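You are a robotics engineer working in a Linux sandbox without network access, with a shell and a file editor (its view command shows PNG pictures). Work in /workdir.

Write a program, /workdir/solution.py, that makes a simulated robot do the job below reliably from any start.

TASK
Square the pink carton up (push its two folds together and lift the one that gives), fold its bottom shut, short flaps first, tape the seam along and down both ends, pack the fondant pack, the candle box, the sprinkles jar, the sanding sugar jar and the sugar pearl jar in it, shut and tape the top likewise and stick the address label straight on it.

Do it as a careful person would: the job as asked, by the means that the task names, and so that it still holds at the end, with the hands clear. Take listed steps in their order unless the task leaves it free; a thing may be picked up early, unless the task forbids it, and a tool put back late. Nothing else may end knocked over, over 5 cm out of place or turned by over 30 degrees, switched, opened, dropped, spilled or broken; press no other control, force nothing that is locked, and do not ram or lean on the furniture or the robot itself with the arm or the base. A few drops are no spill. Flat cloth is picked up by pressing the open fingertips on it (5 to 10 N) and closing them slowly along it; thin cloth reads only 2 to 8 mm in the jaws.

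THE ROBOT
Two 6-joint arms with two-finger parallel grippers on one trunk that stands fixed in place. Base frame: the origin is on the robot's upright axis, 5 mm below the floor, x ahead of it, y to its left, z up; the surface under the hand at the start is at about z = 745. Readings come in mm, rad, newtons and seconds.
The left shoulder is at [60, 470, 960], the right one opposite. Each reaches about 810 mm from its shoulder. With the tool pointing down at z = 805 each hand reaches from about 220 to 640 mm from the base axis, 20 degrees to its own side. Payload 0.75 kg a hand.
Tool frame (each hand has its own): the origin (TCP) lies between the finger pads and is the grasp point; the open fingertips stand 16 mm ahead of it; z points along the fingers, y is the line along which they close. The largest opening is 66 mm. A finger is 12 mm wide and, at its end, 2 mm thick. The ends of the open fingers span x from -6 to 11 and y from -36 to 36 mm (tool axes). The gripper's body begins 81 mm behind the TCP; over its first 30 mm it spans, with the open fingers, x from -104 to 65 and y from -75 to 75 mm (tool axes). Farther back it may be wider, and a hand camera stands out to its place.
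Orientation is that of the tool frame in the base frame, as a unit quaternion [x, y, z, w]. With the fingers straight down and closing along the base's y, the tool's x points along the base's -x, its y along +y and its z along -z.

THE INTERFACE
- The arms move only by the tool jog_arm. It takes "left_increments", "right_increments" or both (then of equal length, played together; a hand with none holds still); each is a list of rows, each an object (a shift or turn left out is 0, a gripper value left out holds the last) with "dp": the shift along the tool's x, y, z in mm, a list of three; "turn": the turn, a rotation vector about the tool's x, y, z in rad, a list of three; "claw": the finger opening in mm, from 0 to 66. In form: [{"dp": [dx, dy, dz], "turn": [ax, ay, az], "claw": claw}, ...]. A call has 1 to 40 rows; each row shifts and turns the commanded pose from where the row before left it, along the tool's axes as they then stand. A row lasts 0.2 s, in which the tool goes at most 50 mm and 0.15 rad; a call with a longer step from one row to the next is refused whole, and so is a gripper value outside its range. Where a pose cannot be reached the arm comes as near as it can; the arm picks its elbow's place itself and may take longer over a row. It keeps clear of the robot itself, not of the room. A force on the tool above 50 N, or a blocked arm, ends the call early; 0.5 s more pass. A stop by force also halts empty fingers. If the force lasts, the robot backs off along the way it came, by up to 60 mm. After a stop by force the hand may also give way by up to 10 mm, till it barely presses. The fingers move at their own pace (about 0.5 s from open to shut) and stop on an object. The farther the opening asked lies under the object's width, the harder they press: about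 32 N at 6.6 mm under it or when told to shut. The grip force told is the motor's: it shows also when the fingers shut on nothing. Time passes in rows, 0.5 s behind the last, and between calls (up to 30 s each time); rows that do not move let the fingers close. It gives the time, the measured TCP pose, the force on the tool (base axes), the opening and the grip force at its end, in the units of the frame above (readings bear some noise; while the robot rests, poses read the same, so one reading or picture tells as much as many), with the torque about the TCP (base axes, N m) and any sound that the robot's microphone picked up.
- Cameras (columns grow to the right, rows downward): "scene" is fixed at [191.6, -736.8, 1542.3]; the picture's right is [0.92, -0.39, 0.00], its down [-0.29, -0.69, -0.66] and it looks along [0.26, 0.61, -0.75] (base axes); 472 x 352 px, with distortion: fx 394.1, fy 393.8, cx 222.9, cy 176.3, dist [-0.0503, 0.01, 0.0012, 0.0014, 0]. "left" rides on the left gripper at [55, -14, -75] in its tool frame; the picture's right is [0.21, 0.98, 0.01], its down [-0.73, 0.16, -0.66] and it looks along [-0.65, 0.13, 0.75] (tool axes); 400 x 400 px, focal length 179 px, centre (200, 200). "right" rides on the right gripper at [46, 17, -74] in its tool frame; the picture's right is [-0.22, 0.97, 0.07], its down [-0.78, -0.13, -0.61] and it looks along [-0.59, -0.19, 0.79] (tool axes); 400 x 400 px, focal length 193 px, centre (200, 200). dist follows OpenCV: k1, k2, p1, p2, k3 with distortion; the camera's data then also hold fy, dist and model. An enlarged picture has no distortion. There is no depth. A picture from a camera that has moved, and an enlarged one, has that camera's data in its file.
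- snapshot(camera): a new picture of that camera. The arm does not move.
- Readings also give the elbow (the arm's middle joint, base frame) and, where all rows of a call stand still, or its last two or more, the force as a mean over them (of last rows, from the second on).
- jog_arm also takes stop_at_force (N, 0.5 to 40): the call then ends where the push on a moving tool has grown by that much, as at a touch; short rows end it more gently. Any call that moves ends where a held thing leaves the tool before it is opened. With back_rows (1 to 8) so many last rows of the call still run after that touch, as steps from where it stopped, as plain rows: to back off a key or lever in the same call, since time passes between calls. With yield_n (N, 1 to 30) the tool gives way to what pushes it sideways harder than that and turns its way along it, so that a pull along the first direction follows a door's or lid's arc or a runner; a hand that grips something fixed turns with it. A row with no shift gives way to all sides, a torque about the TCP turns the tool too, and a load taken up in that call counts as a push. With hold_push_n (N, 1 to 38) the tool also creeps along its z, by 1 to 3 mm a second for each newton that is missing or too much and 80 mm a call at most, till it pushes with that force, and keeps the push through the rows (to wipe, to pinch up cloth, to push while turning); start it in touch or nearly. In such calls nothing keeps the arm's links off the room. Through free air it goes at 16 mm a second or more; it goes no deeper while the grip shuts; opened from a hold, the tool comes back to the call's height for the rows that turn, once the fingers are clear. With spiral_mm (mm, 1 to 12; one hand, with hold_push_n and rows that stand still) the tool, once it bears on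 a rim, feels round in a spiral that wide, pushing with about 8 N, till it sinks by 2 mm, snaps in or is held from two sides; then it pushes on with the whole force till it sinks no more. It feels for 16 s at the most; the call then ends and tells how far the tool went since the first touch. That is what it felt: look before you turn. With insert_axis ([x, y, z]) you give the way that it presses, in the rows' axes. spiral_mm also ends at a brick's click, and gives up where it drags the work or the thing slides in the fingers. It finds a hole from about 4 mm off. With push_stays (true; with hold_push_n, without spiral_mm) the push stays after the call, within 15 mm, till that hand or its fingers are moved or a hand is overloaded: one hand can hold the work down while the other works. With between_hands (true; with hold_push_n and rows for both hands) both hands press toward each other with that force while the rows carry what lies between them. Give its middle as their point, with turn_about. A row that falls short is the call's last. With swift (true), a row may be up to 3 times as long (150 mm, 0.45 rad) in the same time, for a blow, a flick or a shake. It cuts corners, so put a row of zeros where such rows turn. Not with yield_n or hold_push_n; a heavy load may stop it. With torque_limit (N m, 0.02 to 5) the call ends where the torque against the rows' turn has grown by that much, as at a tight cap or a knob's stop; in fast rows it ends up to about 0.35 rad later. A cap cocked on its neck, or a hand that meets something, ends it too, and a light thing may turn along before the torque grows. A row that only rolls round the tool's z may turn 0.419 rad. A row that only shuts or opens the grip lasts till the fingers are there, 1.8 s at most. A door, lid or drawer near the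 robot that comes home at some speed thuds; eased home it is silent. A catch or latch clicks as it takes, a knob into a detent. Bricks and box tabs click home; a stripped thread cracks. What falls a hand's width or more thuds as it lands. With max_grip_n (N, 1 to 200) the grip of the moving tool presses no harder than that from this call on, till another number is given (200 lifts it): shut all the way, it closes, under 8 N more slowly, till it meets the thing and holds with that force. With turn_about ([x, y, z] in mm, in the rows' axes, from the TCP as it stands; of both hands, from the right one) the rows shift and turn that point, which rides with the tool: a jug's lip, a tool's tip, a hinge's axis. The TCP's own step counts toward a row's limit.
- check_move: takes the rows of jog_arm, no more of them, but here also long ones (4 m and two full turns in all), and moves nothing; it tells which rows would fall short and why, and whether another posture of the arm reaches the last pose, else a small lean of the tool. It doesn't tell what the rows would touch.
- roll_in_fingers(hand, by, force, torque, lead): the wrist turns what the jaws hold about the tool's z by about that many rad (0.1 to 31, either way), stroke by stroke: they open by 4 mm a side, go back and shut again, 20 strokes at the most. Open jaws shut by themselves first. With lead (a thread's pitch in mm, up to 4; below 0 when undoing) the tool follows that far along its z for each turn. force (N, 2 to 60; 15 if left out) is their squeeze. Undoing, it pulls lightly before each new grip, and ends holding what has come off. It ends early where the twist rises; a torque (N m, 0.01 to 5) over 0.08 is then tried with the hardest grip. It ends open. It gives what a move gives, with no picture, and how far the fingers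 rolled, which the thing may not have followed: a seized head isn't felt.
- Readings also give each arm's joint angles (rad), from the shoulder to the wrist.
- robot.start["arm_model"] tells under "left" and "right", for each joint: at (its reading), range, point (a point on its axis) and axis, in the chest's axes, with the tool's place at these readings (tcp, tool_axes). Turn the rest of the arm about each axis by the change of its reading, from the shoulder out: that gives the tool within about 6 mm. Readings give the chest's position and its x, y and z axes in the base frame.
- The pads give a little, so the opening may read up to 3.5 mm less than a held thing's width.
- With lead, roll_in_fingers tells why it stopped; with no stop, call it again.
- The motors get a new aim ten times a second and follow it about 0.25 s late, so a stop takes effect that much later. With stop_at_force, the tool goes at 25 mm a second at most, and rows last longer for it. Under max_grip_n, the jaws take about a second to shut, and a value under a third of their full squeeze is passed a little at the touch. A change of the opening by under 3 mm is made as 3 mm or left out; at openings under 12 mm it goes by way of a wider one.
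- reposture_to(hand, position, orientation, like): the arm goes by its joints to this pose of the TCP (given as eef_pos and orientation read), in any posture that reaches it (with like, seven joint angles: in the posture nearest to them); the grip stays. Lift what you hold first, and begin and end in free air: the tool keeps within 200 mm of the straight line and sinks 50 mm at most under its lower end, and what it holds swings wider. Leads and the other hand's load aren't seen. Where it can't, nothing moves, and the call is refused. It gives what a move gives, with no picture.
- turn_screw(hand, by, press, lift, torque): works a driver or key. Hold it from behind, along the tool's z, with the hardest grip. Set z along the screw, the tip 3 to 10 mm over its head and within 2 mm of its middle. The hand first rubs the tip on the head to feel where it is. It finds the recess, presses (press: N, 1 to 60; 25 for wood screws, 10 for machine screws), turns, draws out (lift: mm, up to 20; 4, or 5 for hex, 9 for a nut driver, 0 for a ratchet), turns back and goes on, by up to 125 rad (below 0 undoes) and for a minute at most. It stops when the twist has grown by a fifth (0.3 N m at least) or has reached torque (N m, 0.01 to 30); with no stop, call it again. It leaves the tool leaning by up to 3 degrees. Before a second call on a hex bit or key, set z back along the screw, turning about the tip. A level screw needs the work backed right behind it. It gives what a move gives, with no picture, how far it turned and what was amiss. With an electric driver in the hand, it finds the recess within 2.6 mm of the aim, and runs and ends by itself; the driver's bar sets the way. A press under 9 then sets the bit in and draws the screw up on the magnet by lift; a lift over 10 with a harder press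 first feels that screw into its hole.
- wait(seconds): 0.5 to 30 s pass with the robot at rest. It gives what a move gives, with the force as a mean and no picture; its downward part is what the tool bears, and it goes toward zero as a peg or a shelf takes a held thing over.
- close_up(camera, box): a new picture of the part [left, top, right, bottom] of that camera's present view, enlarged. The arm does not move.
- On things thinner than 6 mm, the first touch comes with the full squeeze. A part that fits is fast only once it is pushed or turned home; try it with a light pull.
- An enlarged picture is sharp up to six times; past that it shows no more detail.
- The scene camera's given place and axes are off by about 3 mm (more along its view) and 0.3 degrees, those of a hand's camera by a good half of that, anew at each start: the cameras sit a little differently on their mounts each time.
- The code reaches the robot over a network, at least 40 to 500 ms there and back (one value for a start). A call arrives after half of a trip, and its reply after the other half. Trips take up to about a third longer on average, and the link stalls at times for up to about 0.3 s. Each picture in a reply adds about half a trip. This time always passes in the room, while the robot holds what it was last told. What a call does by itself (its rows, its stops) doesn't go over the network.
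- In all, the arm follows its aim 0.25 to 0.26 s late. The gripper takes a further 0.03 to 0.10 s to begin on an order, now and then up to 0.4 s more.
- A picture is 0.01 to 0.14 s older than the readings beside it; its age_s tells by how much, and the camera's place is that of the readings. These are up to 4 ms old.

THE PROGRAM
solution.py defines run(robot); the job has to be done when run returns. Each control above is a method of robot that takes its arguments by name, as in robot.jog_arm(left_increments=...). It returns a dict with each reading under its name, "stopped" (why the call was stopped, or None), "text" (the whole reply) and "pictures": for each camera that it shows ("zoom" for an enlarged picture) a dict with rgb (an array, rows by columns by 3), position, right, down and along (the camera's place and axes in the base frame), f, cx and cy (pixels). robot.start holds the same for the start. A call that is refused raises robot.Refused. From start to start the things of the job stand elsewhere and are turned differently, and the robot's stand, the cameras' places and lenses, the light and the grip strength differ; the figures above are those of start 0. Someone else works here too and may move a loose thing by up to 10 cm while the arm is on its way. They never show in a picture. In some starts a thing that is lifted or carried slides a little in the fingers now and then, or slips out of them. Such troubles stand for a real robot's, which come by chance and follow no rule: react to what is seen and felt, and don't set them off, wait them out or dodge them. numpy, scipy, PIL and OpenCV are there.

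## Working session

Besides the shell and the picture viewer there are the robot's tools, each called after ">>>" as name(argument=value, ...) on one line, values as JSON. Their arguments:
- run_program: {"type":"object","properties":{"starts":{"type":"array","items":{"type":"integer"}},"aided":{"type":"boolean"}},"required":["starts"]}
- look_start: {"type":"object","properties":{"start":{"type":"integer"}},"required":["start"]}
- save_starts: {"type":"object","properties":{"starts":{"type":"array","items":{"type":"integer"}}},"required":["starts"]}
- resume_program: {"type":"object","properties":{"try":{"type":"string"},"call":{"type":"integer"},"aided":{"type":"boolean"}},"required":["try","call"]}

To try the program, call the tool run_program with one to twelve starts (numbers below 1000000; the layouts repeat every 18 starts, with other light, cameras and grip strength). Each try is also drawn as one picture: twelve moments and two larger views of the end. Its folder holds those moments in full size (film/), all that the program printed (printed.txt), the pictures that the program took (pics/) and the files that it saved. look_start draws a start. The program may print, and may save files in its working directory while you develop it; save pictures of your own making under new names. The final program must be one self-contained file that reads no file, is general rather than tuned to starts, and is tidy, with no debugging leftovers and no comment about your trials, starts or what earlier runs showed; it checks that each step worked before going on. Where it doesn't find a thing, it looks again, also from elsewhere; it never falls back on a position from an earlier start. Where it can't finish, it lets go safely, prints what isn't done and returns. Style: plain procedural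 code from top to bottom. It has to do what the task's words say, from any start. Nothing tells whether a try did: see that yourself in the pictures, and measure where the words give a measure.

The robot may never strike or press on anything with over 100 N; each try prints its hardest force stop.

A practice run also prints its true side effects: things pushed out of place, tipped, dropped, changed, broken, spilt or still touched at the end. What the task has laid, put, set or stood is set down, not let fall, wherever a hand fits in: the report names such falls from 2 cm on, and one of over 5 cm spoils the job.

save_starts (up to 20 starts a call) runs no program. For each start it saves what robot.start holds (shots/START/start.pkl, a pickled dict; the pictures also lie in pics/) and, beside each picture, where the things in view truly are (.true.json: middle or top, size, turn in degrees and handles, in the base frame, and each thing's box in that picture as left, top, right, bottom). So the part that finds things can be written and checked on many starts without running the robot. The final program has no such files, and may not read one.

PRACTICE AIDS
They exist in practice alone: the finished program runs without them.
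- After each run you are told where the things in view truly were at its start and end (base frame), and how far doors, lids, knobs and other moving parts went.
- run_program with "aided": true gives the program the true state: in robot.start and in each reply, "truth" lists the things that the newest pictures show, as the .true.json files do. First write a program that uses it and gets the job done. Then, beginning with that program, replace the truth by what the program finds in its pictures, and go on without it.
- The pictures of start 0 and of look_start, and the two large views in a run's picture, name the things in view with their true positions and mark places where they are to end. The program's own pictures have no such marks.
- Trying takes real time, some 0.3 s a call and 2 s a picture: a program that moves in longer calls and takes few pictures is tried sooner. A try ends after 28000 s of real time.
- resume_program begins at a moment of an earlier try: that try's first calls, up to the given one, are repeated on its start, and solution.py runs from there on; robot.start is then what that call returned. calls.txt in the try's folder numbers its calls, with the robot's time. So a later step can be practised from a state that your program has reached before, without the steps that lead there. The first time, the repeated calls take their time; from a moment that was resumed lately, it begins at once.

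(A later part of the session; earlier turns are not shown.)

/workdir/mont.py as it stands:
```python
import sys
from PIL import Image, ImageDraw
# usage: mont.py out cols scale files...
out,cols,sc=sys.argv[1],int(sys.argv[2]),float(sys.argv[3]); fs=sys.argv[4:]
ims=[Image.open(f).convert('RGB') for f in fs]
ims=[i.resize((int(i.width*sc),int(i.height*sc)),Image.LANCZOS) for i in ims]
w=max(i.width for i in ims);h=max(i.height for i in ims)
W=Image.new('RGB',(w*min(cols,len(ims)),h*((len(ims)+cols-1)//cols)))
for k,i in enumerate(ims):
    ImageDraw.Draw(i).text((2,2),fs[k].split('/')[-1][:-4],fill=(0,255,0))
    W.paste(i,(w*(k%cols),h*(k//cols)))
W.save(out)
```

```bash
cd /workdir && cat src/base.py
```

```text
import re

import cv2
import numpy as np
from scipy.optimize import least_squares
from scipy.spatial.transform import Rotation

HANDS = ("left", "right")
SIDE = {"left": 1.0, "right": -1.0}
UP = np.array([0.0, 0.0, 1.0])
TIP = 16.0              # the fingertips stand this far ahead of the TCP

S = {}                  # what is known so far: the robot, its last reading, the commanded poses, the things


class Failed(Exception):
    """A step did not work and could not be put right."""


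# ---------------------------------------------------------------- geometry

def vec(*v):
    return np.array(v, float)


def unit(v):
    return np.asarray(v, float) / np.linalg.norm(v)


def heading(deg):
    return vec(np.cos(np.radians(deg)), np.sin(np.radians(deg)), 0)


def bearing(v):
    return np.degrees(np.arctan2(v[1], v[0]))


def wrap(deg, period=360.0):
    return (deg + period / 2) % period - period / 2


def spin(axis, deg):
    return Rotation.from_rotvec(unit(axis) * np.radians(deg)).as_matrix()


def rotvec(R):
    return Rotation.from_matrix(R).as_rotvec()


def rotmat(v):
    return Rotation.from_rotvec(v).as_matrix()


def aim(z, y=None, x=None):
    """Tool axes with the fingers along z, and the tool's y or x as near as can be to the one given."""
    z = unit(z)
    y = unit(np.cross(z, x)) if y is None else unit(y - z * np.dot(y, z))
    return np.column_stack([np.cross(y, z), y, z])


# ---------------------------------------------------------------- the arms

UPPER_ARM, FOREARM, HAND = 305.85, 300.0, 199.7
ELBOW_SET = np.arctan2(59.55, 300.0)
LOW = vec(-3.054, -1.815, 0.035, -3.054, -1.832, -3.054)
HIGH = vec(3.054, 1.221, 3.106, 3.054, 2.199, 3.054)
STIFFNESS = vec(50, 230, 230, 65, 45, 10)       # of the joints, N m for each radian
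FRICTION = vec(4, 12, 12, 4, 3, 8) / 1000       # so many radians a joint stays behind its motor's aim
SAG = vec(15, 30, 35, 60, 60, 60) / 1000        # and at most so many it gives way under the weight
LONGEST_LEAD = 75.0     # the robot drops a command that lies farther than this from the tool
STATE = ("aim", "lead", "push", "sense")
MIRROR = np.diag([1.0, -1.0, 1.0])
TOOL_AT_ZERO = np.array([[0.0, 0, 1], [0, 1, 0], [-1, 0, 0]])


def about(i, rad):
    c, s = np.cos(rad), np.sin(rad)
    R = np.eye(3)
    j, k = (i + 1) % 3, (i + 2) % 3
    R[j, j], R[j, k], R[k, j], R[k, k] = c, -s, s, c
    return R


def arm_points(hand, q):
    """Elbow, wrist, TCP and tool axes at the six joint angles q."""
    R = about(2, q[0]) @ about(1, q[1])
    elbow = vec(60, -470, 960) + R @ vec(59.55, 0, 300)
    R = R @ about(1, q[2] - np.pi / 2)
    wrist = elbow + FOREARM * R[:, 0]
    R = R @ about(0, q[3]) @ about(1, q[4]) @ about(0, q[5])
    M = MIRROR if hand == "left" else np.eye(3)
    return *(np.array([elbow, wrist, wrist + HAND * R[:, 0]]) @ M + S["base"][hand]), M @ R @ TOOL_AT_ZERO @ M


def joints_for(hand, p, R, near):
    """The joint angles nearest to `near` for a pose, whatever their range; None beyond the arm's length."""
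    p = p - S["base"][hand]
    if hand == "left":
        p, R = MIRROR @ p, MIRROR @ R @ MIRROR
    w = p - HAND * R[:, 2] - vec(60, -470, 960)
    out, far = np.hypot(w[0], w[1]), np.linalg.norm(w)
    if not 120 < far < UPPER_ARM + FOREARM - 1:
        return None
    lift = np.arccos((UPPER_ARM ** 2 + far ** 2 - FOREARM ** 2) / (2 * UPPER_ARM * far))
    bend = np.arccos((far ** 2 - UPPER_ARM ** 2 - FOREARM ** 2) / (2 * UPPER_ARM * FOREARM))
    q = [np.arctan2(w[1], w[0]), np.arctan2(out, w[2]) - lift - ELBOW_SET, bend + ELBOW_SET]
    W = (about(2, q[0]) @ about(1, q[1] + q[2] - np.pi / 2)).T @ R @ TOOL_AT_ZERO.T
    ways = []
    for s in (1, -1):
        way = vec(*q, np.arctan2(s * W[1, 0], -s * W[2, 0]), s * np.arccos(np.clip(W[0, 0], -1, 1)),
                  np.arctan2(s * W[0, 1], s * W[0, 2]))
        ways.append(near + wrap(way - near, 2 * np.pi))
    return min(ways, key=lambda way: np.abs(way - near).sum())


def joint_room(q):
    return -1.0 if q is None else min((q - LOW).min(), (HIGH - q).min())


def jacobian(hand, q):
    """Metres and radians at the TCP for each radian of each joint."""
    p, R = arm_points(hand, q)[2:]
    columns = []
    for nudge in 1e-5 * np.eye(6):
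        p1, R1 = arm_points(hand, q + nudge)[2:]
        columns.append(np.r_[(p1 - p) / 1000, rotvec(R1 @ R.T)] / 1e-5)
    return np.column_stack(columns)


def read_pose(hand):
    r = S["reading"]
    return r[hand + "_eef_pos"] + S["base"][hand], Rotation.from_quat(r[hand + "_orientation"]).as_matrix()


def joints(hand):
    """The true joint angles: those read, put right by the offsets found in the calibration."""
    q = np.delete(np.array(S["reading"][hand + "_joint angles"], float), 2)
    finer = joints_for(hand, *read_pose(hand), q)
    return (q if finer is None or np.abs(finer - q).max() > 0.03 else finer) + S["offset"][hand]


def pose(hand):
    return arm_points(hand, joints(hand))[2:]


def force(hand):
    return np.array(S["reading"][hand + "_wrist_force"], float)


def moment(hand):
    return np.array(S["reading"][hand + "_moment"], float)


def opening(hand):
    return S["reading"][hand + "_gripper_width"]


def aimed(hand):
    return arm_points(hand, S["aim"][hand])[2:]


def way(p=None, R=None, claw=None, push=None, q=None):
    """A way point: reached along a line, or with all joints turning evenly if they are given.

    `push` is the force that the hand is to press with there, with or without a torque about the TCP."""
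    return dict(p=p, R=R, claw=claw, push=None if push is None else np.r_[push, 0, 0, 0][:6], q=q)


def lowest(hand, q):
    return hand_points(*arm_points(hand, q)[2:], 66)[:, 2].min()


def leg(hand, q0, point, speed, turn, rows=None):
    """The joint angles from q0 to a way point, one row apart; on a way by the joints the hand is kept from dipping."""
    p0, R0 = arm_points(hand, q0)[2:]
    if point["q"] is not None:
        change = point["q"] - q0
        rates = [jacobian(hand, q0 + t * change) @ change for t in np.linspace(0, 1, 5)]
        need = max(max(np.linalg.norm(r[:3]) * 5000 / speed, np.linalg.norm(r[3:]) / turn) for r in rates)
        rows = rows or int(max(need, np.abs(change).max() / 0.2)) + 1
        steps, floor = [q0 + change * k / rows for k in range(1, rows + 1)], min(lowest(hand, q0), lowest(hand, point["q"]))
        for q in steps:
            p = arm_points(hand, q)[2]
            q[1] -= max(floor - 3 - lowest(hand, q), 0) / np.hypot(p[0] - 60, p[1] - 470 * SIDE[hand])
        return steps
    shift = np.zeros(3) if point["p"] is None else point["p"] - p0
    twist = np.zeros(3) if point["R"] is None else rotvec(R0.T @ point["R"])
    rows = rows or int(max(np.linalg.norm(shift) * 5 / speed, np.linalg.norm(twist) / turn)) + 1
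    out = [q0]
    for k in range(1, rows + 1):
        out.append(joints_for(hand, p0 + shift * k / rows, R0 @ rotmat(twist * k / rows), out[-1]))
        if joint_room(out[-1]) < 0:
            raise Failed(f"the {hand} arm does not reach {np.round(p0 + shift * k / rows)}")
    return out[1:]


def ordered(hand, q, lead):
    """The pose to command so that the motors aim `lead` beyond the true joint angles q."""
    return arm_points(hand, np.clip(q + lead - S["offset"][hand], LOW + 0.01, HIGH - 0.01))[2:]


def lead_for(hand, q, push):
    """How far the motors must aim beyond the joint angles q for the hand to press with that force and torque."""
    J = jacobian(hand, q)
    lead = J.T @ push / STIFFNESS
    return lead / max(1.0, 1000 * np.linalg.norm(J[:3] @ lead) / (0.7 * LONGEST_LEAD))


def strain(hand):
    return np.linalg.norm(S["command"][hand][0] - read_pose(hand)[0])


def state_of(hand):
    return np.array([S[key][hand] for key in STATE])


def plan_rows(paths, speed, turn):
    """For each hand its rows, the hands in time with each other.

    A row holds the joint angles, the motors' lead, the part of it that is a push, the way that each joint last
    turned (its friction acts against that), and the opening."""
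    plan = {hand: [(state_of(hand), None)] for hand in paths}
    for i in range(max(len(path) for path in paths.values())):
        points = {hand: path[min(i, len(path) - 1)] for hand, path in paths.items()}
        rows = max(len(leg(hand, plan[hand][-1][0][0], point, speed, turn)) for hand, point in points.items())
        for hand, point in points.items():
            q0, _, push0, sense = plan[hand][-1][0]
            steps = leg(hand, q0, point, speed, turn, rows)
            push1 = 0 if point["push"] is None else lead_for(hand, steps[-1], point["push"])
            for k, (before, q) in enumerate(zip([q0] + steps, steps)):
                sense = np.clip(sense + (q - before) / 0.003, -1, 1)
                push = push0 + (push1 - push0) * (k + 1) / rows
                plan[hand].append((np.array([q, S["trim"][hand] + FRICTION * sense + push, push, sense]), point["claw"]))
    return {hand: rows[1:] for hand, rows in plan.items()}


def short_rows(plan):
    """The same plan, with rows that are too long for the robot split up."""
    fine, last = {hand: [] for hand in plan}, {hand: state_of(hand) for hand in plan}
    for rows in zip(*plan.values()):
        parts = 1
        for hand, (state, _) in zip(plan, rows):
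            (p0, R0), (p1, R1) = ordered(hand, *last[hand][:2]), ordered(hand, *state[:2])
            parts = max(parts, 1 + int(max(np.linalg.norm(p1 - p0) / 45, np.linalg.norm(rotvec(R0.T @ R1)) / 0.135,
                                           np.abs(state[0] - last[hand][0]).max() / 0.25)))
        for hand, (state, claw) in zip(plan, rows):
            fine[hand] += [(last[hand] + (state - last[hand]) * (k + 1) / parts, claw) for k in range(parts)]
            last[hand] = state
    return fine


def play(plan, options):
    """Send planned rows to the robot. Gives why they were stopped, or None, and the commanded poses on the way."""
    orders, passed = {}, {}
    for hand, rows in plan.items():
        passed[hand] = [S["command"][hand]] + [ordered(hand, *state[:2]) for state, _ in rows]
        orders[hand + "_increments"] = [
            {"dp": (R0.T @ (p1 - p0)).tolist(), "turn": rotvec(R0.T @ R1).tolist(),
             **({} if claw is None else {"claw": float(claw)})}
            for (p0, R0), (p1, R1), (_, claw) in zip(passed[hand], passed[hand][1:], rows)]
    S["reading"] = S["robot"].jog_arm(**orders, **options)
    S["heard"] += S["reading"].get("heard") or ""
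    return S["reading"]["stopped"] or ("out of reach" if "out of reach" in S["reading"]["text"] else None), passed


def move(left=None, right=None, speed=150, turn=0.12, loose=True, **options):
    """Take the hands through way points. Gives why the move was stopped, or None.

    With `loose`, the move goes on when something that lay between the fingers leaves them."""
    paths = {hand: [path] if isinstance(path, dict) else path for hand, path in zip(HANDS, (left, right)) if path}
    plan, restarts, S["heard"] = plan_rows(paths, speed, turn), 0, ""
    while any(plan.values()):
        plan = short_rows(plan)
        part = {hand: rows[:40] for hand, rows in plan.items()}
        stopped, passed = play(part, options)
        if stopped and loose and "left the tool" in stopped and restarts < 12:
            restarts += 1
            row = re.search(r"row (\d+)", stopped)
            count = len(next(iter(plan.values())))
            done = min(int(row[1]) if row else 40, 40, count - 1)
            plan = {hand: plan.get(hand, [(state_of(hand), None)] * count)[done:] for hand in HANDS}
            for hand in HANDS:
                take_stock(hand)
        elif stopped:
            for hand in part if "row's line" in stopped else HANDS:
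                take_stock(hand, passed[hand] if "row's line" in stopped else None)
            return stopped
        else:
            for hand, rows in part.items():
                S["command"][hand] = passed[hand][-1]
                for key, value in zip(STATE, rows[-1][0]):
                    S[key][hand] = value
            plan = {hand: rows[40:] for hand, rows in plan.items()}
            for hand in HANDS if max(map(strain, HANDS)) > LONGEST_LEAD else ():
                take_stock(hand)
    return None


def travel(left=None, right=None, speed=200, turn=0.12):
    """Move through free air, and learn from where the hands come to rest how much the joints sag there."""
    stopped = move(left, right, speed, turn)
    if stopped:
        raise Failed("a hand was stopped on its way: " + stopped)
    for hand, path in zip(HANDS, (left, right)):
        if path and (np.abs(S["aim"][hand] + S["lead"][hand] - joints(hand)) > SAG + vec(0, 0.025, 0, 0, 0, 0)).any():
            restate(hand)
        if path:
            short = S["aim"][hand] - joints(hand)
            S["trim"][hand] = np.clip(S["trim"][hand] + 0.8 * short, -SAG, SAG)
            S["aim"][hand], S["lead"][hand] = joints(hand), S["lead"][hand] + short


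def restate(hand):
    """Give the robot the commanded pose outright: rows only add to it, and it is changed unasked near the robot."""
    p, R = S["command"][hand]
    before = S["aim"][hand] + S["lead"][hand] - joints(hand)
    try:
        S["reading"] = S["robot"].reposture_to(hand=hand, position=(p - S["base"][hand]).tolist(), like=list(S["reading"][hand + "_joint angles"]),
                                               orientation=Rotation.from_matrix(R).as_quat().tolist())
    except S["robot"].Refused as e:
        log('refused', e)
    log(f"[{S['robot'].n}] restate", hand, (1000 * before).astype(int), (1000 * (S["aim"][hand] + S["lead"][hand] - joints(hand))).astype(int))


def take_stock(hand, line=None):
    """Note where a stop has left the commanded pose: on the rows' line as far as the tool got, or else at the tool."""
    p, R = read_pose(hand)
    places = [] if line else [(p, R)]
    for (p0, R0), (p1, R1) in zip(line, line[1:]) if line else []:
        t = np.clip(np.dot(p - p0, p1 - p0) / max(np.dot(p1 - p0, p1 - p0), 1e-9), 0, 1)
        places.append((p0 + t * (p1 - p0), R0 @ rotmat(t * rotvec(R0.T @ R1))))
    S["command"][hand] = min(places, key=lambda place: np.linalg.norm(place[0] - p))
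    q = joints_for(hand, *S["command"][hand], joints(hand) - S["offset"][hand])
    S["aim"][hand] = joints(hand)
    S["lead"][hand] = np.zeros(6) if q is None else q + S["offset"][hand] - joints(hand)
    S["push"][hand], S["sense"][hand] = np.zeros(6), np.zeros(6)


def course(hand, *path):
    """The joint angles all along a path, begun with the wrist bent its usual way."""
    steps = [joints_for(hand, path[0]["p"], path[0]["R"], vec(0, 0, 1.5, 0, 1.5, 0))]
    if steps[0] is not None and steps[0][4] < 0:
        steps[0] = wrap(steps[0] * vec(1, 1, 1, 1, -1, 1) + np.pi * vec(0, 0, 0, 1, 0, 1), 2 * np.pi)
    if joint_room(steps[0]) < 0:
        raise Failed(f"the {hand} arm does not reach {np.round(path[0]['p'])}")
    for point in path[1:]:
        steps += leg(hand, steps[-1], point, 150, 0.12)
    return np.array(steps)


def posture(hand, *path):
    return course(hand, *path)[0]


def onto(hand, *path):
    """A way point that takes the arm by its joints to the beginning of a path."""
    return way(q=posture(hand, *path), claw=path[0]["claw"])


def begin(robot):
    S.update(robot=robot, reading=robot.start, command={}, base={hand: np.zeros(3) for hand in HANDS})
    for key in STATE + ("trim", "offset"):
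        S[key] = {hand: np.zeros(6) for hand in HANDS}
    for hand in HANDS:
        take_stock(hand)
        restate(hand)
```

```bash
cd /workdir && cat src/dev.py; cat lg.sh lgs.sh tmp/vf.py; ls; ls -d tries/115* 2>/dev/null || ls | head
```

```text
# ================================================================ practice harness
import json, pickle, copy, os, time as _time
np.set_printoptions(precision=1,suppress=True,linewidth=200)
_LOG=open('log.txt','a')
def log(*a):
    print(*a,file=_LOG); _LOG.flush()
TR={}
class Dev:
    def __init__(s,robot,n=0):
        s.r=robot; s.n=n; s.start=robot.start; s.Refused=robot.Refused; s.take(robot.start); s.rec=open('rec.pkl','ab')
    def take(s,r):
        if r.get('truth'):
            for t in r['truth']: t['n']=s.n; TR[t['name'].replace('pink carton ','')]=t
    def __getattr__(s,name):
        f=getattr(s.r,name)
        def g(**k):
            r=f(**k); s.n+=1; s.take(r)
            d={a:b for a,b in r.items() if a not in('pictures',)}
            d['pics']={c:{a:b for a,b in p.items() if a!='rgb'} for c,p in r.get('pictures',{}).items()}
            for c,p in r.get('pictures',{}).items():
                cv2.imwrite(f'p{s.n:04d}.png',p['rgb'][:,:,::-1])
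            pickle.dump((s.n,name,{a:b for a,b in k.items() if 'incre' not in a},d,copy.deepcopy({k:S.get(k) for k in('command','trim')+STATE})),s.rec); s.rec.flush()
            extra=[l for l in r.get('text','').split('\n') if l and not l.startswith(('time','left_','right_','chest','left joints','right joints','stops so far'))]
            if extra and name not in('snapshot','close_up'): log(f'  [{s.n}]',' | '.join(extra)[:260])
            return r
        return g
def mark(tag):
    n=S['robot'].n
    pickle.dump((n,{k:v for k,v in S.items() if k!='robot'},TR),open(f'state_{tag}.pkl','wb'))
    log('MARK',tag,'call',n,'t',S['reading']['time'],_time.strftime('%H:%M:%S'))
def dev_begin(robot,run=None,tag=None):
    if run is None:
        begin(Dev(robot)); return
    import glob
    n,st,tr=pickle.load(open(glob.glob(f'/workdir/runs/{run:03d}_*/state_{tag}.pkl')[0],'rb'))
    TR.update(tr); S.update(st); S['robot']=Dev(robot,n)
    for k in STATE: S.setdefault(k,{h:np.zeros(6) for h in HANDS})
    if 'left_eef_pos' in robot.start: S['reading']=robot.start
def rep(tag='',hands=HANDS):
    s=f"[{S['robot'].n}] {tag} t={S['reading']['time']}"
    for h in ([hands] if isinstance(hands,str) else hands):
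        s+=f" | {h[0]} p{pose(h)[0].astype(int)} e{(pose(h)[0]-aimed(h)[0]).round().astype(int)} F{force(h).astype(int)} M{(10*moment(h)).round().astype(int)} w{opening(h)}"
    log(s)
def _proj(c,P):
    d=np.asarray(P,float)-c['position']; z=d@c['along']
    return np.array([c['cx']+c['f']*(d@c['right'])/z,c['cy']+c['f']*(d@c['down'])/z]),c['f']/z
def peek(P,half=220,tag=''):
    if 'devcam' not in S: S['devcam']={k:v for k,v in S['robot'].snapshot(camera='scene')['pictures']['scene'].items() if k!='rgb'}
    (u,v),k=_proj(S['devcam'],P); w=min(half*k,235); h=w*0.745
    u=np.clip(u,w,472-w); v=np.clip(v,h,352-h)
    S['robot'].close_up(camera='scene',box=[int(u-w),int(v-h),int(u+w),int(v+h)])
    tell(tag)
def tell(tag=''):
    n=S['robot'].n
    s=' '.join(f"{''.join(w[0] for w in k.split())}={t['now']:.0f}" for k,t in sorted(TR.items(),key=lambda e:e[0].split()[::-1]) if 'now' in t and t['n']==n)
    for k in ("pink carton",):
        t=TR.get(k)
        if t and t['n']==n: s+=f" {k[-6:]}:{np.array(t.get('centre',t.get('top'))).astype(int)} y{t['yaw']:.0f} t{t.get('tilt')}"
    log(f'[{n}] {tag} TRUE',s)
def dev_at(robot,run,n,tag):
    """resume at call n (a picture call, or one followed by another call) of a run"""
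    import glob
    dev_begin(robot,run,tag); S['robot'].n=n
    for t in TR.values(): t['n']=min(t['n'],n-1)
    with open(glob.glob(f'/workdir/runs/{run:03d}_*/rec.pkl')[0],'rb') as f:
        while True:
            r=pickle.load(f)
            if r[0]<=n and 'left_eef_pos' in r[3]: S['reading']=r[3]
            if r[0]==n+1: S.update(r[4]); break

OFF6={'left':np.radians([-1,.8,-.7,2.4,.7,-3.7]),'right':np.radians([-1.5,1.4,-1.5,2.7,2.9,4.7])}
def adopt(off=OFF6):
    S['offset']=off; S['aim']={h:joints_for(h,*S['command'][h],joints(h))+off[h] for h in HANDS}; S['lead']={h:np.zeros(6) for h in HANDS}; S['trim']={h:np.zeros(6) for h in HANDS}
def true_carton():
    """origin = centre of the front wall's inner face; axes a,b,n; wall angle"""
    n0=max(t['n'] for k,t in TR.items() if 'flap' in k or 'wall' in k); ts={k:t for k,t in TR.items() if t['n']==n0}
    th=next((t['now'] if k!='back wall' else 180-t['now'] for k,t in ts.items() if 'wall' in k),None)
    if th is None: th=TR['left wall']['now']
    d=vec(np.cos(np.radians(th)),0,np.sin(np.radians(th))); A=[];B=[]
    mid={'front':vec(0,0,0),'back':150*d,'left':vec(-110,0,0)+75*d,'right':vec(110,0,0)+75*d}; nn=vec(d[2],0,-d[0]); o={'front':-UP,'back':UP,'left':-nn,'right':nn}
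    for k,t in ts.items():
        w=k.split()
        if w[-1]=='wall': A.append(mid[w[0]]+1.5*o[w[0]]); B.append(t['centre'])
        if k=='pink carton': A.append(-1.5*UP); B.append(t['centre'])
        if w[-1]=='flap': A.append(mid[w[0]]+1.5*o[w[0]]+vec(0,(1 if w[1]=='top' else -1)*(47 if w[0] in HANDS else 50.5),0)); B.append(t['pivot'])
    A=np.array(A);B=np.array(B); R=Rotation.align_vectors(B-B.mean(0),A-A.mean(0))[0].as_matrix()
    return B.mean(0)-R@A.mean(0),R,th
def frame(end=-1):
    """middle of the long flaps' hinges at the upper end, seam direction (pointing right or ahead), and the direction across"""
    O,F,th=true_carton(); a=unit(F[:,0]*vec(1,1,0)); a*=np.sign(a@vec(1,-1,0))
    return O+F@vec(75*np.cos(np.radians(th)),50.5*np.sign(F[2,1]),75*np.sin(np.radians(th))),a,np.cross(UP,a)
def truth0(st):
    return {t['name'].replace('pink carton ',''):t for c in ('scene','left','right') for t in json.load(open(f'/workdir/shots/{st%18}/pics/000_{c}.true.json'))['things']}
def true_gun():
    """roller middle and gun axes in the right tool's frame"""
    g=TR['blue tape gun']; p,R=pose('right'); H=vec(*g['handles'][0]); G0=R@spin(vec(0,1,0),-10)@np.diag([-1.,1,-1])
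    def f(r):
        G=rotmat(r)@G0
        return np.r_[H+G@vec(92.9,16.6,0)-g['centre'],wrap(bearing(G[:,0])-g['yaw'])*np.hypot(*G[:2,0]),np.degrees(np.arccos(G[2,2]))-g['tilt'],.5*(np.abs(G[2])@g['size']-np.diff(g['foot_top_z'])),r]
    G=rotmat(least_squares(f,vec(.01,.01,0)).x)@G0
    return R.T@(H+S['gauge']+G@vec(232,-33.5,0)-p),R.T@G
def gunrep(C,a,m):
    P,G=true_gun(); p,R=pose('right'); log('   roller',np.array([a,m,UP])@(p+R@P-C),'in hand',(P-ROLLER).round(),np.degrees(rotvec(G@np.diag([-1.,1,-1]))),'lean %.1f'%np.degrees(np.arctan2((R@G)[:,0]@a,-(R@G)[2,0])),'skew %.1f cant %.1f'%(np.degrees((R@G)[:,2]@a),np.degrees((R@G)[2,2])))
def gauge():
    """shift from the true frame to the program's, by the flat carton"""
    O,F,th=true_carton(); S['gauge']=vec(*S['flat'][:2],S['table']+3)-O-75*F[:,0]; log('gauge',S['gauge'])
TN={'fondant pack':'fondant pack','candle box':'candle box','red jar':'sprinkles jar','blue jar':'sanding sugar jar','white jar':'sugar pearl jar','label':'address label','gun':'blue tape gun'}
def seen_log(k,n,score,doubt,agree):
    if 'gauge' not in S or TN.get(k) not in TR: return
    t=TR[TN[k]]; c=vec(*(t['handles'][0] if k=='gun' else t['centre']))+S['gauge']
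    log(f"[{S['robot'].n}] seen {k}",n[:3].round(),'err',np.r_[n[:2]-c[:2],0 if 'jar' in k else wrap(n[2]-t['yaw']-90*(k=='label'),180)],f'sc {score:.2f}',doubt[:2],agree)
def carton_log(shape,n,views,inside,around,agree):
    e=''
    try:
        O,F,th=true_carton(); c={'lying_faces':O,'standing_faces':frame()[0]}.get(shape.__name__,O+75*F[:,0])+S['gauge']
        e=np.r_[n[:2]-c[:2],wrap(n[2]-bearing(F[:,0]),180)],round(th)
    except Exception as x: pass
    log(f"[{S['robot'].n}] carton",n.round(),'err',*e,f'in {inside:.2f} out {around:.2f}',agree); tell() if len(n)>4 else 0
    pickle.dump((shape.__name__,n,S.get('height'),[{k:x for k,x in v.items() if k not in('smooth','tint','light')} for v in views],copy.deepcopy(TR)),open(f"v{S['robot'].n:04d}.pkl",'wb'))
    ims=[]
    for v in views:
        im=v['rgb'].copy()
        for ring in project(v,shape(*n)): cv2.polylines(im,[ring.round().astype(np.int32)],True,(0,255,0),1)
        ims.append(cv2.resize(im,(400,400)))
    cv2.imwrite(f"c{S['robot'].n:04d}.png",np.hstack(ims)[:,:,::-1])
def dev_from(robot,run,tag):
    """resume whichever try of the run(s) matches robot.start"""
    import glob
    best=[]
    for f in glob.glob(f'/workdir/runs/{run}*/state_{tag}.pkl'): best.append(pickle.load(open(f,'rb')))
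    def far(b):
        if 'left_eef_pos' in robot.start: return sum(np.abs(np.subtract(b[1]['reading'][h+'_eef_pos'],robot.start[h+'_eef_pos'])).sum() for h in HANDS)
        return 0
    if 'left_eef_pos' not in robot.start and len(best)>1: robot.start=robot.wait(seconds=.5); k=1
    else: k=0
    n,st,tr=min(best,key=far); TR.update(tr); S.update(st); S['robot']=Dev(robot,n+k)
    if 'left_eef_pos' in robot.start: S['reading']=robot.start
def tips():
    C,a,m=S['box']; log('   tips',*[f"{h[0]}{(np.array([a,m,UP])@(pose(h)[0]+pose(h)[1]@vec(0,(opening(h)/2+1)*(-1 if h=='left' else 1),16)-C)).round()} F{(np.array([a,m,UP])@force(h)).round()}" for h in HANDS])
def zoom(cam,P,half=40):
    v=snap(cam); u,w=project(v,P); k=half*v['f']/((P-v['eye'])@v['axes'][:,2]); k=max(k,20); u,w=np.clip([u,w],k,399-k)
    S['robot'].close_up(camera=cam,box=[int(u-k),int(w-k),int(u+k),int(w+k)]); log('zoom',S['robot'].n)
def rp(box):
    C,a,m=box; Mz=pose('right')[1][:,2]@moment('right'); peek(C,240)
    if 'blue tape gun' in TR and 'gauge' in S: C1,a1,m1=frame(); _LOG.write('Mz %.2f moved %s'%(Mz,(np.array([a,m])@(C1+S['gauge']-C)).round())); gunrep(C1+S['gauge'],a1,m1)
def far_view(C=None):
    C,a,m=frame() if C is None else C; P=C+113*a-25*UP
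    ws=[looking(C+s*a+k*m+z*UP,P,r) for s,k,z in ((200,-130,40),(180,-130,40),(160,-130,30),(150,-130,30)) for r in (0,30,-30,60,-60,90,-90)]
    travel(right=onto('right',next(w for w in ws if reaches('right',w)))); zoom('right',P,70)
#!/bin/bash
# lg.sh run [from-tag] [grep -v pattern]
for d in /workdir/runs/$1*; do echo "== ${d##*/}"; sed -n "${2:+/MARK $2 /,\$}p" $d/log.txt | grep -v "^MARK" | grep -vE "${3:-^\$}" | grep -E "${G:-.}" | sed 's/ inside:[^N]*None//; s/ [a-z][bt]f=-\?[01]\b//g; s/ [br]w=[0-9]*//g; s/ t=[0-9.]*//; s/ M\[[^]]*\]//g; s/\[ */[/g; s/\.\([] ]\)/\1/g; s/  */ /g' | sed "${X:-}" | cut -c1-${W:-180}; grep "^MARK" $d/log.txt | awk '{printf "%s=%s ",$2,$4}'; echo; done
#!/bin/bash
X='s/ [a-z][bt]f=90//g; s/ lw=[89][0-9]//; s/ in hand.*lean/ lean/; s/ t90//; s/ (the readings.*//' W=${W:-140} /workdir/lg.sh "$1" "$2" "seen|swing|restate|grip|shift|None${3:+|$3}" | awk '{k=$0; sub(/^\[[0-9]*\]/,"",k)} k!=p||!/TRUE/{print} /TRUE/{p=k}'
import os,sys,glob,time; os.chdir('/tmp')
exec(open('/workdir/solution.py').read())
log=lambda *a:0
def carton_log(shape,n,views,i,a,ag): S['ia']=(round(float(i),2),round(float(a),2))
for d in sys.argv[1:]:
  for run in sorted(glob.glob(f'/workdir/runs/{d}*')):
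    S.update(pickle.load(open(sorted(glob.glob(run+'/state_*.pkl'),key=os.path.getmtime)[-1],'rb'))[1])
    for f in sorted(glob.glob(run+'/v*.pkl'))[:int(os.environ.get('N',5))]:
        name,n,h,views,tr=pickle.load(open(f,'rb'))
        if len(n)<8: continue
        S['height']=h; V={v['camera']:with_tints(v) for v in views}; snap=V.get
        first=n.copy(); first[4:]=[90 if x>70 else 0 if abs(x)<15 else -45 for x in n[4:]]
        t=time.time(); m,ok=match_carton(standing_faces,first,(12,12,5,3,5,5,5,5))
        e='bottom' if h>150 else 'top'; n0=max(t['n'] for t in tr.values())
        print(f[14:],m[4:].round(),ok,*S['ia'],' '.join(f"{k[0]}={t['now']:.0f}" for k,t in sorted(tr.items()) if e+' flap' in k and t['n']>n0-3),'%.1fs'%(time.time()-t))
__pycache__
all.sh
dry.py
dryall.sh
ed.py
lg.sh
lgs.sh
mk.sh
mont.py
pics
rec.py
runs
shots
show.sh
solution.py
src
start0
tmp
tools.py
vt.py
__pycache__
all.sh
dry.py
dryall.sh
ed.py
lg.sh
lgs.sh
mk.sh
mont.py
pics
```

```bash
cd /workdir && ./lgs.sh 115_start0 set; ./lgs.sh 115_start1 set;  ./lgs.sh 115_start3 set
```

```text
== 115_start0
[180] carton [417 -166 -15 87 1 2 0 -10] err [1.5 -0.4 -0.4] 88 in 0.83 out 0.01 [78 62 85]
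[180] TRUE carton:[397 -235 871] y-15
 tips l[-111 13 56] F[1 0 -0] r[64 -8 -21] F[-2 2 7]
[184] TRUE rbf=112 carton:[397 -237 871] y-14
 tips l[-113 13 56] F[1 -1 0] r[112 -1 -36] F[-12 -13 1]
[187] TRUE rbf=155 carton:[395 -237 871] y-14
 tips l[-113 13 56] F[2 -1 -0] r[112 -1 -41] F[12 12 1]
[189] TRUE rbf=145 carton:[395 -236 871] y-14
 tips l[-63 10 -2] F[0 -4 19] r[124 -8 -41] F[14 9 0]
[193] TRUE lbf=105 rbf=144 carton:[406 -251 871] y-12
[196] | l p[362 -96 924] e[8 4 -1] F[0 0 18] w65.3 | r p[342 -215 938] e[3 -1 2] F[0 -7 14] w66.0
[197] TRUE fbf=61 lbf=104 rbf=89 btf=10 carton:[417 -236 871] y-10
[202] carton [428 -163 -10 88 90 0 90 89] err [0.5 0.9 -0.8] 87 in 0.89 out 0.07 [46 38 61]
[202] TRUE ftf=-4 carton:[416 -235 871] y-9
[202] carton [428 -163 -10 88 90 0 90 89] err [0.5 0.9 -0.8] 87 in 0.89 out 0.07 [46 38 61]
END bshut Failed('the carton does not stand as it should') [('<lambda>', 1856), ('shut_and_tape', 1850), ('shut_end', 1301), ('fold_left_fla
survey=37 square=152 stood=158 set=176 far=189 fork=193 right=197 out=199 
== 115_start1
[135] carton [417 -165 -15 89 3 1 -1 -10] err [-0.7 0.4 0 ] 89 in 0.81 out 0.03 [77 71 76]
[135] TRUE carton:[399 -241 860] y-15
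 tips l[-110 14 55] F[9 -8 1] r[64 -5 -21] F[-1 3 7]
[139] TRUE rbf=114 carton:[398 -243 860] y-13
 tips l[-112 14 54] F[2 -2 1] r[111 3 -38] F[-12 -11 2]
[142] TRUE rbf=156 carton:[395 -242 860] y-13
 tips l[-112 14 54] F[2 -1 0] r[110 1 -42] F[12 13 2]
[144] TRUE rbf=146 carton:[395 -242 860] y-13
 tips l[-57 14 -6] F[-2 1 19] r[120 -8 -41] F[14 9 1]
[148] TRUE lbf=104 rbf=146 carton:[403 -257 860] y-11
[151] | l p[371 -93 906] e[18 8 -6] F[1 2 17] w64.7 | r p[345 -209 943] e[6 6 19] F[-4 -9 27] w65.1
[152] TRUE fbf=46 lbf=104 rbf=88 btf=16 carton:[421 -226 859] y-6 t91
[157] carton [423 -151 -5 89 90 -2 90 89] err [-0.4 -1.7 -0.2] 88 in 0.87 out 0.06 [42 35 59]
[157] TRUE btf=5 carton:[417 -227 860] y-5
[159] crease | l p[317 -99 900] e[7 0 -2] F[-1 4 10] w65.9 | r p[340 -212 901] e[0 2 -2] F[0 -1 13] w65.9
[165] carton [424 -152 -5 88 90 89 84 54] err [0 0.1 -0.2] 88 in 0.89 out 0.01 [19 62 64]
[165] TRUE fbf=53 btf=4 carton:[417 -230 860] y-5
[170] carton [424 -151 -6 89 90 89 90 88] err [0.4 -0.4 -1 ] 88 in 0.91 out 0.08 [24 19 65]
[170] TRUE fbf=89 carton:[417 -229 860] y-5
[170] carton [424 -151 -6 89 90 89 90 88] err [0.4 -0.4 -1 ] 88 in 0.91 out 0.08 [24 19 65]
END bshut Failed('the carton does not stand as it should') [('<lambda>', 1856), ('shut_and_tape', 1850), ('shut_end', 1305), ('hold_seam', 1
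[172] TRUE carton:[417 -229 860] y-5
survey=38 square=106 stood=112 set=130 far=144 fork=148 right=152 out=154 
== 115_start3
[184] carton [417 -165 -15 84 1 -0 1 3] err [-0.1 0.1 0.1] 83 in 0.84 out 0.01 [78 44 88]
[184] TRUE carton:[389 -236 862] y-15
 tips l[-112 15 55] F[-5 5 -0] r[71 -13 -18] F[0 1 8]
[188] TRUE rbf=115 carton:[392 -242 862] y-16
 tips l[-114 14 55] F[-3 3 0] r[112 -0 -36] F[-12 -11 2]
[191] TRUE rbf=155 carton:[392 -240 862] y-15
 tips l[-114 14 55] F[-4 4 -2] r[112 -1 -40] F[10 11 1]
[193] TRUE rbf=144 carton:[392 -240 862] y-15
 tips l[-83 -10 13] F[-6 -3 24] r[120 -10 -40] F[5 2 1]
[197] TRUE fbf=-6 lbf=70 rbf=145 carton:[396 -260 862] y-11
[200] | l p[351 -101 913] e[-3 -2 -1] F[-2 -1 18] w66.0 | r p[342 -214 926] e[3 0 1] F[1 -4 12] w66.0
[201] TRUE fbf=64 lbf=104 rbf=88 btf=15 carton:[414 -240 862] y-11 t91
[206] carton [428 -160 -8 89 90 -2 90 90] err [0.2 -0.6 -0.4] 88 in 0.91 out 0.03 [48 39 50]
[206] TRUE ftf=-2 carton:[415 -235 862] y-8 t91
 [208] stopped in row 12 (left hand): the force on the tool passed its limit at 50 N
[208] crease | l p[331 -92 938] e[0 0 0] F[-2 0 2] w66.0 | r p[339 -220 904] e[0 0 0] F[-4 -4 1] w66.0
[213] carton [427 -172 -8 88 90 48 88 51] err [-0.3 -1.7 -0.2] 88 in 0.90 out 0.02 [25 73 55]
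[213] TRUE bbf=45 fbf=52 lbf=88 rbf=88 btf=7 carton:[414 -246 862] y-8
[218] carton [438 -159 2 88 90 64 90 89] err [-2.2 -10.6 0.2] 88 in 0.91 out 0.26 [36 12 46]
[218] TRUE bbf=64 fbf=75 lbf=89 rbf=89 carton:[440 -230 873] y2 t96
[218] carton [438 -159 2 88 90 64 90 89] err [-2.2 -10.6 0.2] 88 in 0.91 out 0.26 [36 12 46]
END bshut Failed('the carton does not stand as it should') [('<lambda>', 1856), ('shut_and_tape', 1850), ('shut_end', 1305), ('hold_seam', 1
[219] TRUE bbf=64 fbf=76 lbf=89 rbf=89 carton:[440 -230 873] y2 t96
survey=38 square=149 stood=155 set=180 far=193 fork=197 right=201 out=203 
```

```bash
cd /workdir && ls runs/115_start0* | tail -5; for k in 0 1 3 4 5; do ls runs/115_start$k*/c0*.png | tail -1; done; python3 mont.py tmp/a.png 1 0.7 $(for k in 0 1 3; do ls runs/115_start$k*/c0*.png | tail -1; done); python3 mont.py tmp/b.png 2 1 $(for k in 0 1; do ls runs/115_start$k*/p0*.png | tail -1; done)
```

```text
v0162.pkl
v0169.pkl
v0176.pkl
v0180.pkl
v0202.pkl
runs/115_start0/c0202.png
runs/115_start1/c0170.png
runs/115_start3/c0218.png
runs/115_start4/c0179.png
runs/115_start5/c0181.png
```

View /workdir/tmp/a.png

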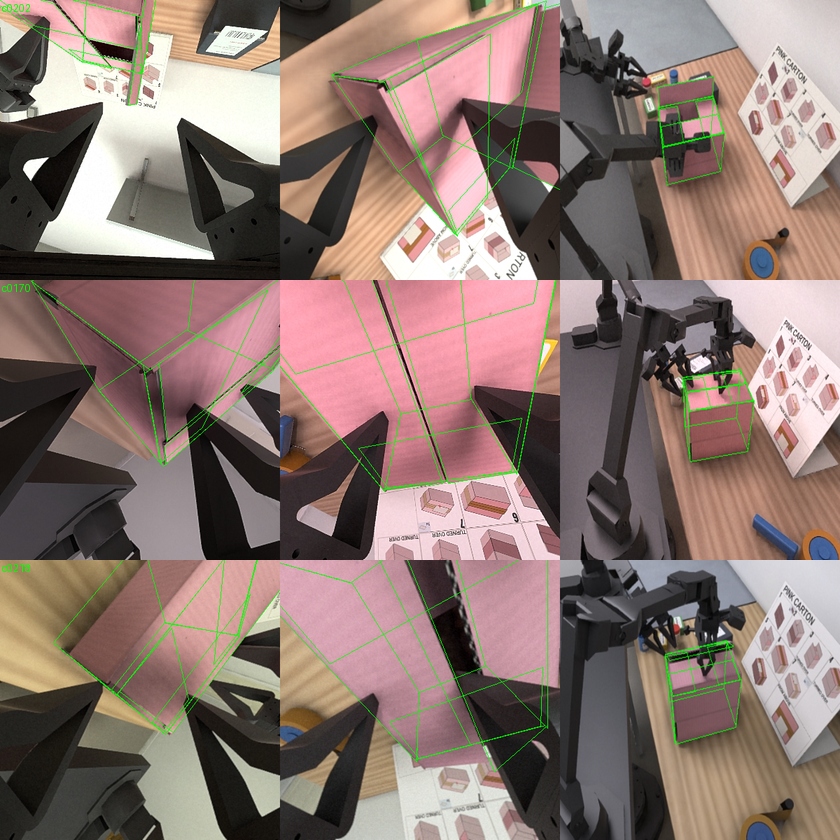

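View /workdir/tmp/b.png

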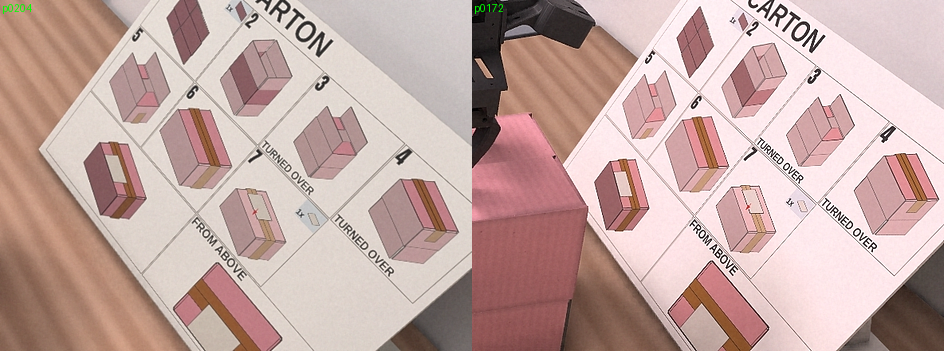

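```bash
cd /workdir && python3 mont.py tmp/b.png 2 1 $(for k in 2 3 4 5; do ls runs/115_start$k*/p0*.png | tail -1; done); cat src/label.py; cat src/see.py
```

```text
# ---------------------------------------------------------------- the label

def take_label():
    """Pinch the label's free end and draw it off the feeder. Gives how far it is turned in the fingers."""
    def ways_at(skew, pitch):
        x, y, yaw = S["seen"]["label"][:3]
        e, R = heading(yaw), aim(slant(heading(yaw - skew), pitch), x=heading(yaw - skew + 90))
        p = vec(x, y, S["table"] + 74.5) - 42 * e - TIP * R[:, 2]
        return [way(p - back * e + up * UP, R, claw) for back, up, claw in
                ((40, 70, 60), (40, 0, 30), (0, 0, 30), (0, 0, 0), (0, 0, 0), (30, 5, 0), (100, 35, 0), (100, 140, 0))]

    def merit(angles):
        ways = ways_at(*angles)
        room = min(gaps(hand_points(w["p"], w["R"], 30), carton_blocks(S["box"], {}) + [PLATFORM]).min() for w in ways)
        return 1000 * reaches("left", *ways) + 5 * min(room, 12) - abs(angles[0]) - 2 * angles[1]

    for _ in range(5):
        before, (skew, pitch) = S["seen"]["label"], max(lattice((0, 40, 5), (20, 30, 3)), key=merit)
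        log('label', skew, pitch)
        travel(left=onto("left", *ways_at(skew, pitch)))
        look_for("label", "left")
        if np.abs(S["seen"]["label"] - before).max() < 12:
            ways = ways_at(skew, pitch)
            travel(left=ways[1])
            move(left=ways[2:], speed=45, max_grip_n=200)
            rep('label', 'left'); peek(aimed('left')[0], 200)
            return skew
    raise Failed("the label could not be taken")


def stick_label():
    C, a, m = S["box"] = see_carton()
    skew = take_label()
    R = spin(UP, -skew) @ aim(slant(a, 25), x=m)
    for aside in (0, 10, 20, 30):
        middle = C + aside * m + 3 * UP
        lay = [way(middle + s * a + h * UP - TIP * R[:, 2], R) for s, h in ((-22, 85), (-22, 63), (-26, 48), (-37, 23), (-42, 6))]
        if reaches("left", *lay):
            break
    log('label', skew, aside)

    def dab(s, R, claw, press):
        point = way(middle + s * a - TIP * R[:, 2], R, claw, -press * UP)
        return [raised(point, 16), raised(point, 0), point, point, raised(point, 0), raised(point, 16)]

    travel(left=[onto("left", *lay), lay[1]])
    move(left=lay[2:], speed=40); peek(C, 150)
    tack = dab(35, aim(0.3 * m - UP, x=m), 0, 8)
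    travel(right=[onto("right", raised(tack[0], 50), *tack), tack[0]])
    move(right=tack[1:4], speed=40)
    move(left=[way(claw=10), way(), raised(lay[-1], 7 * UP - 34 * a)], speed=40); peek(C, 150)
    move(right=tack[4:] + [raised(tack[-1], 20)], left=[way(), way(), raised(lay[-1], 90 * UP - 34 * a + 150 * m)])
    dabs = [point for s in (45, 22, 0, -22, -45) for point in dab(s, aim(-UP, x=-a), 44, 10)]
    travel(right=onto("right", raised(dabs[0], 10), *dabs))
    move(right=dabs + [raised(dabs[-1], 80)], speed=50)
    stand_back(); peek(C, 150)


# ---------------------------------------------------------------- pictures

def with_tints(view):
    """Add each pixel's brightness and its tint: red and blue against green, which shade hardly changes."""
    smooth = cv2.GaussianBlur(view["rgb"].astype(np.float32), (0, 0), 0.7)
    level = np.log(smooth + 4)
    return dict(view, smooth=smooth, tint=level[..., ::2] - level[..., 1:2], light=smooth.max(2))


def as_view(camera, picture):
    """A picture with its camera's place; a hand's camera is noted by its place on the hand and the arm's joints."""
    view = dict(camera=camera, rgb=picture["rgb"], f=picture["f"], fy=picture.get("fy", picture["f"]),
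                cx=picture["cx"] - 0.5, cy=picture["cy"] - 0.5, dist=picture.get("dist"))
    p, R = np.array(picture["position"], float), np.column_stack([picture[key] for key in ("right", "down", "along")])
    if camera in HANDS:
        tcp, axes = read_pose(camera)
        p, R, view["q"] = axes.T @ (p + S["base"][camera] - tcp), axes.T @ R, joints(camera) - S["offset"][camera]
    return placed(with_tints(dict(view, mount=(p, R))))


def placed(view):
    """The view with its camera put where the calibration says that it is."""
    camera = view["camera"]
    p, R = view["mount"][0] + S["mount"][camera][:3], rotmat(S["mount"][camera][3:]) @ view["mount"][1]
    if camera in HANDS:
        tcp, axes = arm_points(camera, view["q"] + S["offset"][camera])[2:]
        p, R = tcp + axes @ p, axes @ R
    return dict(view, eye=p, axes=R)


def snap(camera):
    return as_view(camera, S["robot"].snapshot(camera=camera)["pictures"][camera])


def project(view, points):
    d = (points - view["eye"]) @ view["axes"]
    x, y = np.moveaxis(np.clip(d[..., :2] / np.maximum(d[..., 2:], 1), -20, 20), -1, 0)
    if view["dist"] is not None:
        k1, k2, p1, p2, k3 = view["dist"]
        r = np.minimum(x * x + y * y, 1.5)
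        gain = 1 + r * (k1 + r * (k2 + r * k3))
        x, y = x * gain + 2 * p1 * x * y + p2 * (r + 2 * x * x), y * gain + p1 * (r + 2 * y * y) + 2 * p2 * x * y
    return np.stack([view["cx"] + view["f"] * x, view["cy"] + view["fy"] * y], -1)


def sample(image, pixels):
    """The image's values at a table of pixel places, NaN outside it."""
    return cv2.remap(np.asarray(image, np.float32), pixels.astype(np.float32), None, cv2.INTER_LINEAR,
                     borderValue=(np.nan,) * 4)


def looking(p, target, roll):
    """A way point from which a hand's camera sees the target in the part of its picture that the fingers leave free."""
    line = target - p
    return way(p, aim(line, x=spin(line, roll) @ vec(-1, 0, -1)) @ spin(vec(0, 1, 0), 18), 66)


def likeness(view, tint, spread):
    """For each pixel, how like its tint is to the one given: from 0 to 1."""
    return np.exp(-0.5 * (((view["tint"] - tint) / spread) ** 2).sum(2)).astype(np.float32)


def swollen(mask, pixels):
    return cv2.dilate(mask.astype(np.uint8), np.ones((2 * pixels + 1,) * 2, np.uint8)) > 0


def blackish(view):
    """Where the picture shows broad, nearly black things such as the robot itself."""
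    return swollen(~swollen(view["light"] > 88, 4), 7)


def pink(view, shade=0.0):
    """How pink each pixel is; card that stands in its own shade looks redder by `shade`."""
    return np.where(blackish(view), np.nan, likeness(view, S["pink"][view["camera"]] + (shade, 0), (0.12 + shade, 0.08)))


# ---------------------------------------------------------------- fitting shapes to pictures

def rims(faces):
    """Points along the edges of four-cornered faces."""
    t = np.linspace(0.06, 0.94, 8)[:, None]
    return faces[:, :, None] * (1 - t) + np.roll(faces, -1, 1)[:, :, None] * t


def covered(view, faces):
    """The pixels that the faces cover."""
    mask = np.zeros(view["light"].shape, np.uint8)
    for ring in project(view, np.concatenate([faces[:, :, None], rims(faces)], 2)):
        cv2.fillPoly(mask, [np.round(ring.reshape(-1, 2) * 8).astype(np.int32)], 1, shift=3)
    return mask


def outline(view, faces, shown, reach):
    """Seek the faces' outline in the map `shown`, up to `reach` pixels from where it is expected.

    Gives which of the points along the edges were found, where, and the outline's normals there."""
    pixels = project(view, rims(faces))
    along = np.gradient(pixels, axis=2)
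    normal = along[..., ::-1] * (1, -1) / np.maximum(np.linalg.norm(along, axis=-1, keepdims=True), 1e-6)
    inward = project(view, 0.95 * rims(faces) + 0.05 * faces.mean(1)[:, None, None]) - pixels
    normal = (normal * np.where((normal * inward).sum(-1, keepdims=True) > 0, -1, 1)).reshape(-1, 1, 2)
    pixels = pixels.reshape(-1, 1, 2)
    free = sample(covered(view, faces), pixels + normal * vec(2.5, 4)[:, None]).sum(1) < 0.3
    side = int(4 + reach * 0.6)
    steps = 0.5 * np.arange(-2 * reach - side, 2 * reach + side + 1)
    profile = sample(shown, pixels + normal * steps[:, None])
    means = np.lib.stride_tricks.sliding_window_view(profile, side, 1).mean(2)
    drop = np.nan_to_num(means[:, :-side - 1] - means[:, side + 1:])
    best = (drop * (1 - 0.3 * (steps[side:-side] / reach) ** 2)).argmax(1)
    found = np.flatnonzero(free & (drop[np.arange(len(best)), best] > 0.5))
    if not len(found):
        return found, np.zeros((0, 2)), np.zeros((0, 2))
    at, normal = pixels[found] + normal[found] * steps[side + best[found], None, None], normal[found]
    for _ in range(2):
        colours = np.nan_to_num(sample(view["smooth"], at + normal * np.linspace(-3, 3, 13)[:, None])) + 1
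        inside, outside = colours[:, :2].mean(1), colours[:, -2:].mean(1)
        own = inside - outside * ((inside * outside).sum(1) / (outside * outside).sum(1))[:, None]
        share = np.einsum("nkc,nc->nk", colours[:, 2:-2], own) / ((own * own).sum(1, keepdims=True) + 1)
        at = at + normal * 0.5 * (np.clip(share, 0, 1) - 0.5).sum(1)[:, None, None]
    return found, at[:, 0], normal[:, 0]


def fit(scene, x, spread, maps, reaches):
    """Adjust the numbers x till the outlines of scene(x), a list of views and faces, lie on those in the maps.

    `spread` tells how far each number may be off at first. Gives the numbers, how far they may still be off, and for
    each view how many points agree."""
    first, spread = np.array(x, float), np.array(spread, float)
    change = np.zeros(len(first))
    for reach in reaches:
        edges = [outline(view, faces, shown, reach) for (view, faces), shown in zip(scene(first + spread * change), maps)]

        def misses(trial):
            return [((project(view, rims(faces).reshape(-1, 3)[found]) - at) * normal).sum(1)
                    for (view, faces), (found, at, normal) in zip(scene(first + spread * trial), edges)]

        miss, step = np.concatenate(misses(change)), np.zeros(len(first))
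        J = np.column_stack([(np.concatenate(misses(change + nudge)) - miss) / 1e-3 for nudge in 1e-3 * np.eye(len(first))])
        for scale in reach * vec(1, 0.5, 0.3, 0.25, 0.25):
            weight = 1 / (scale ** 2 + (miss + J @ step) ** 2) / 3
            certainty = J.T @ (weight[:, None] * J) + np.eye(len(first))
            step = -np.linalg.solve(certainty, J.T @ (weight * miss) + change)
        change += step
    S["edges"] = edges, misses(change)
    return (first + spread * change, spread * np.sqrt(np.diag(np.linalg.inv(certainty))),
            np.array([(np.abs(miss) < 1.5).sum() for miss in misses(change)]))
```

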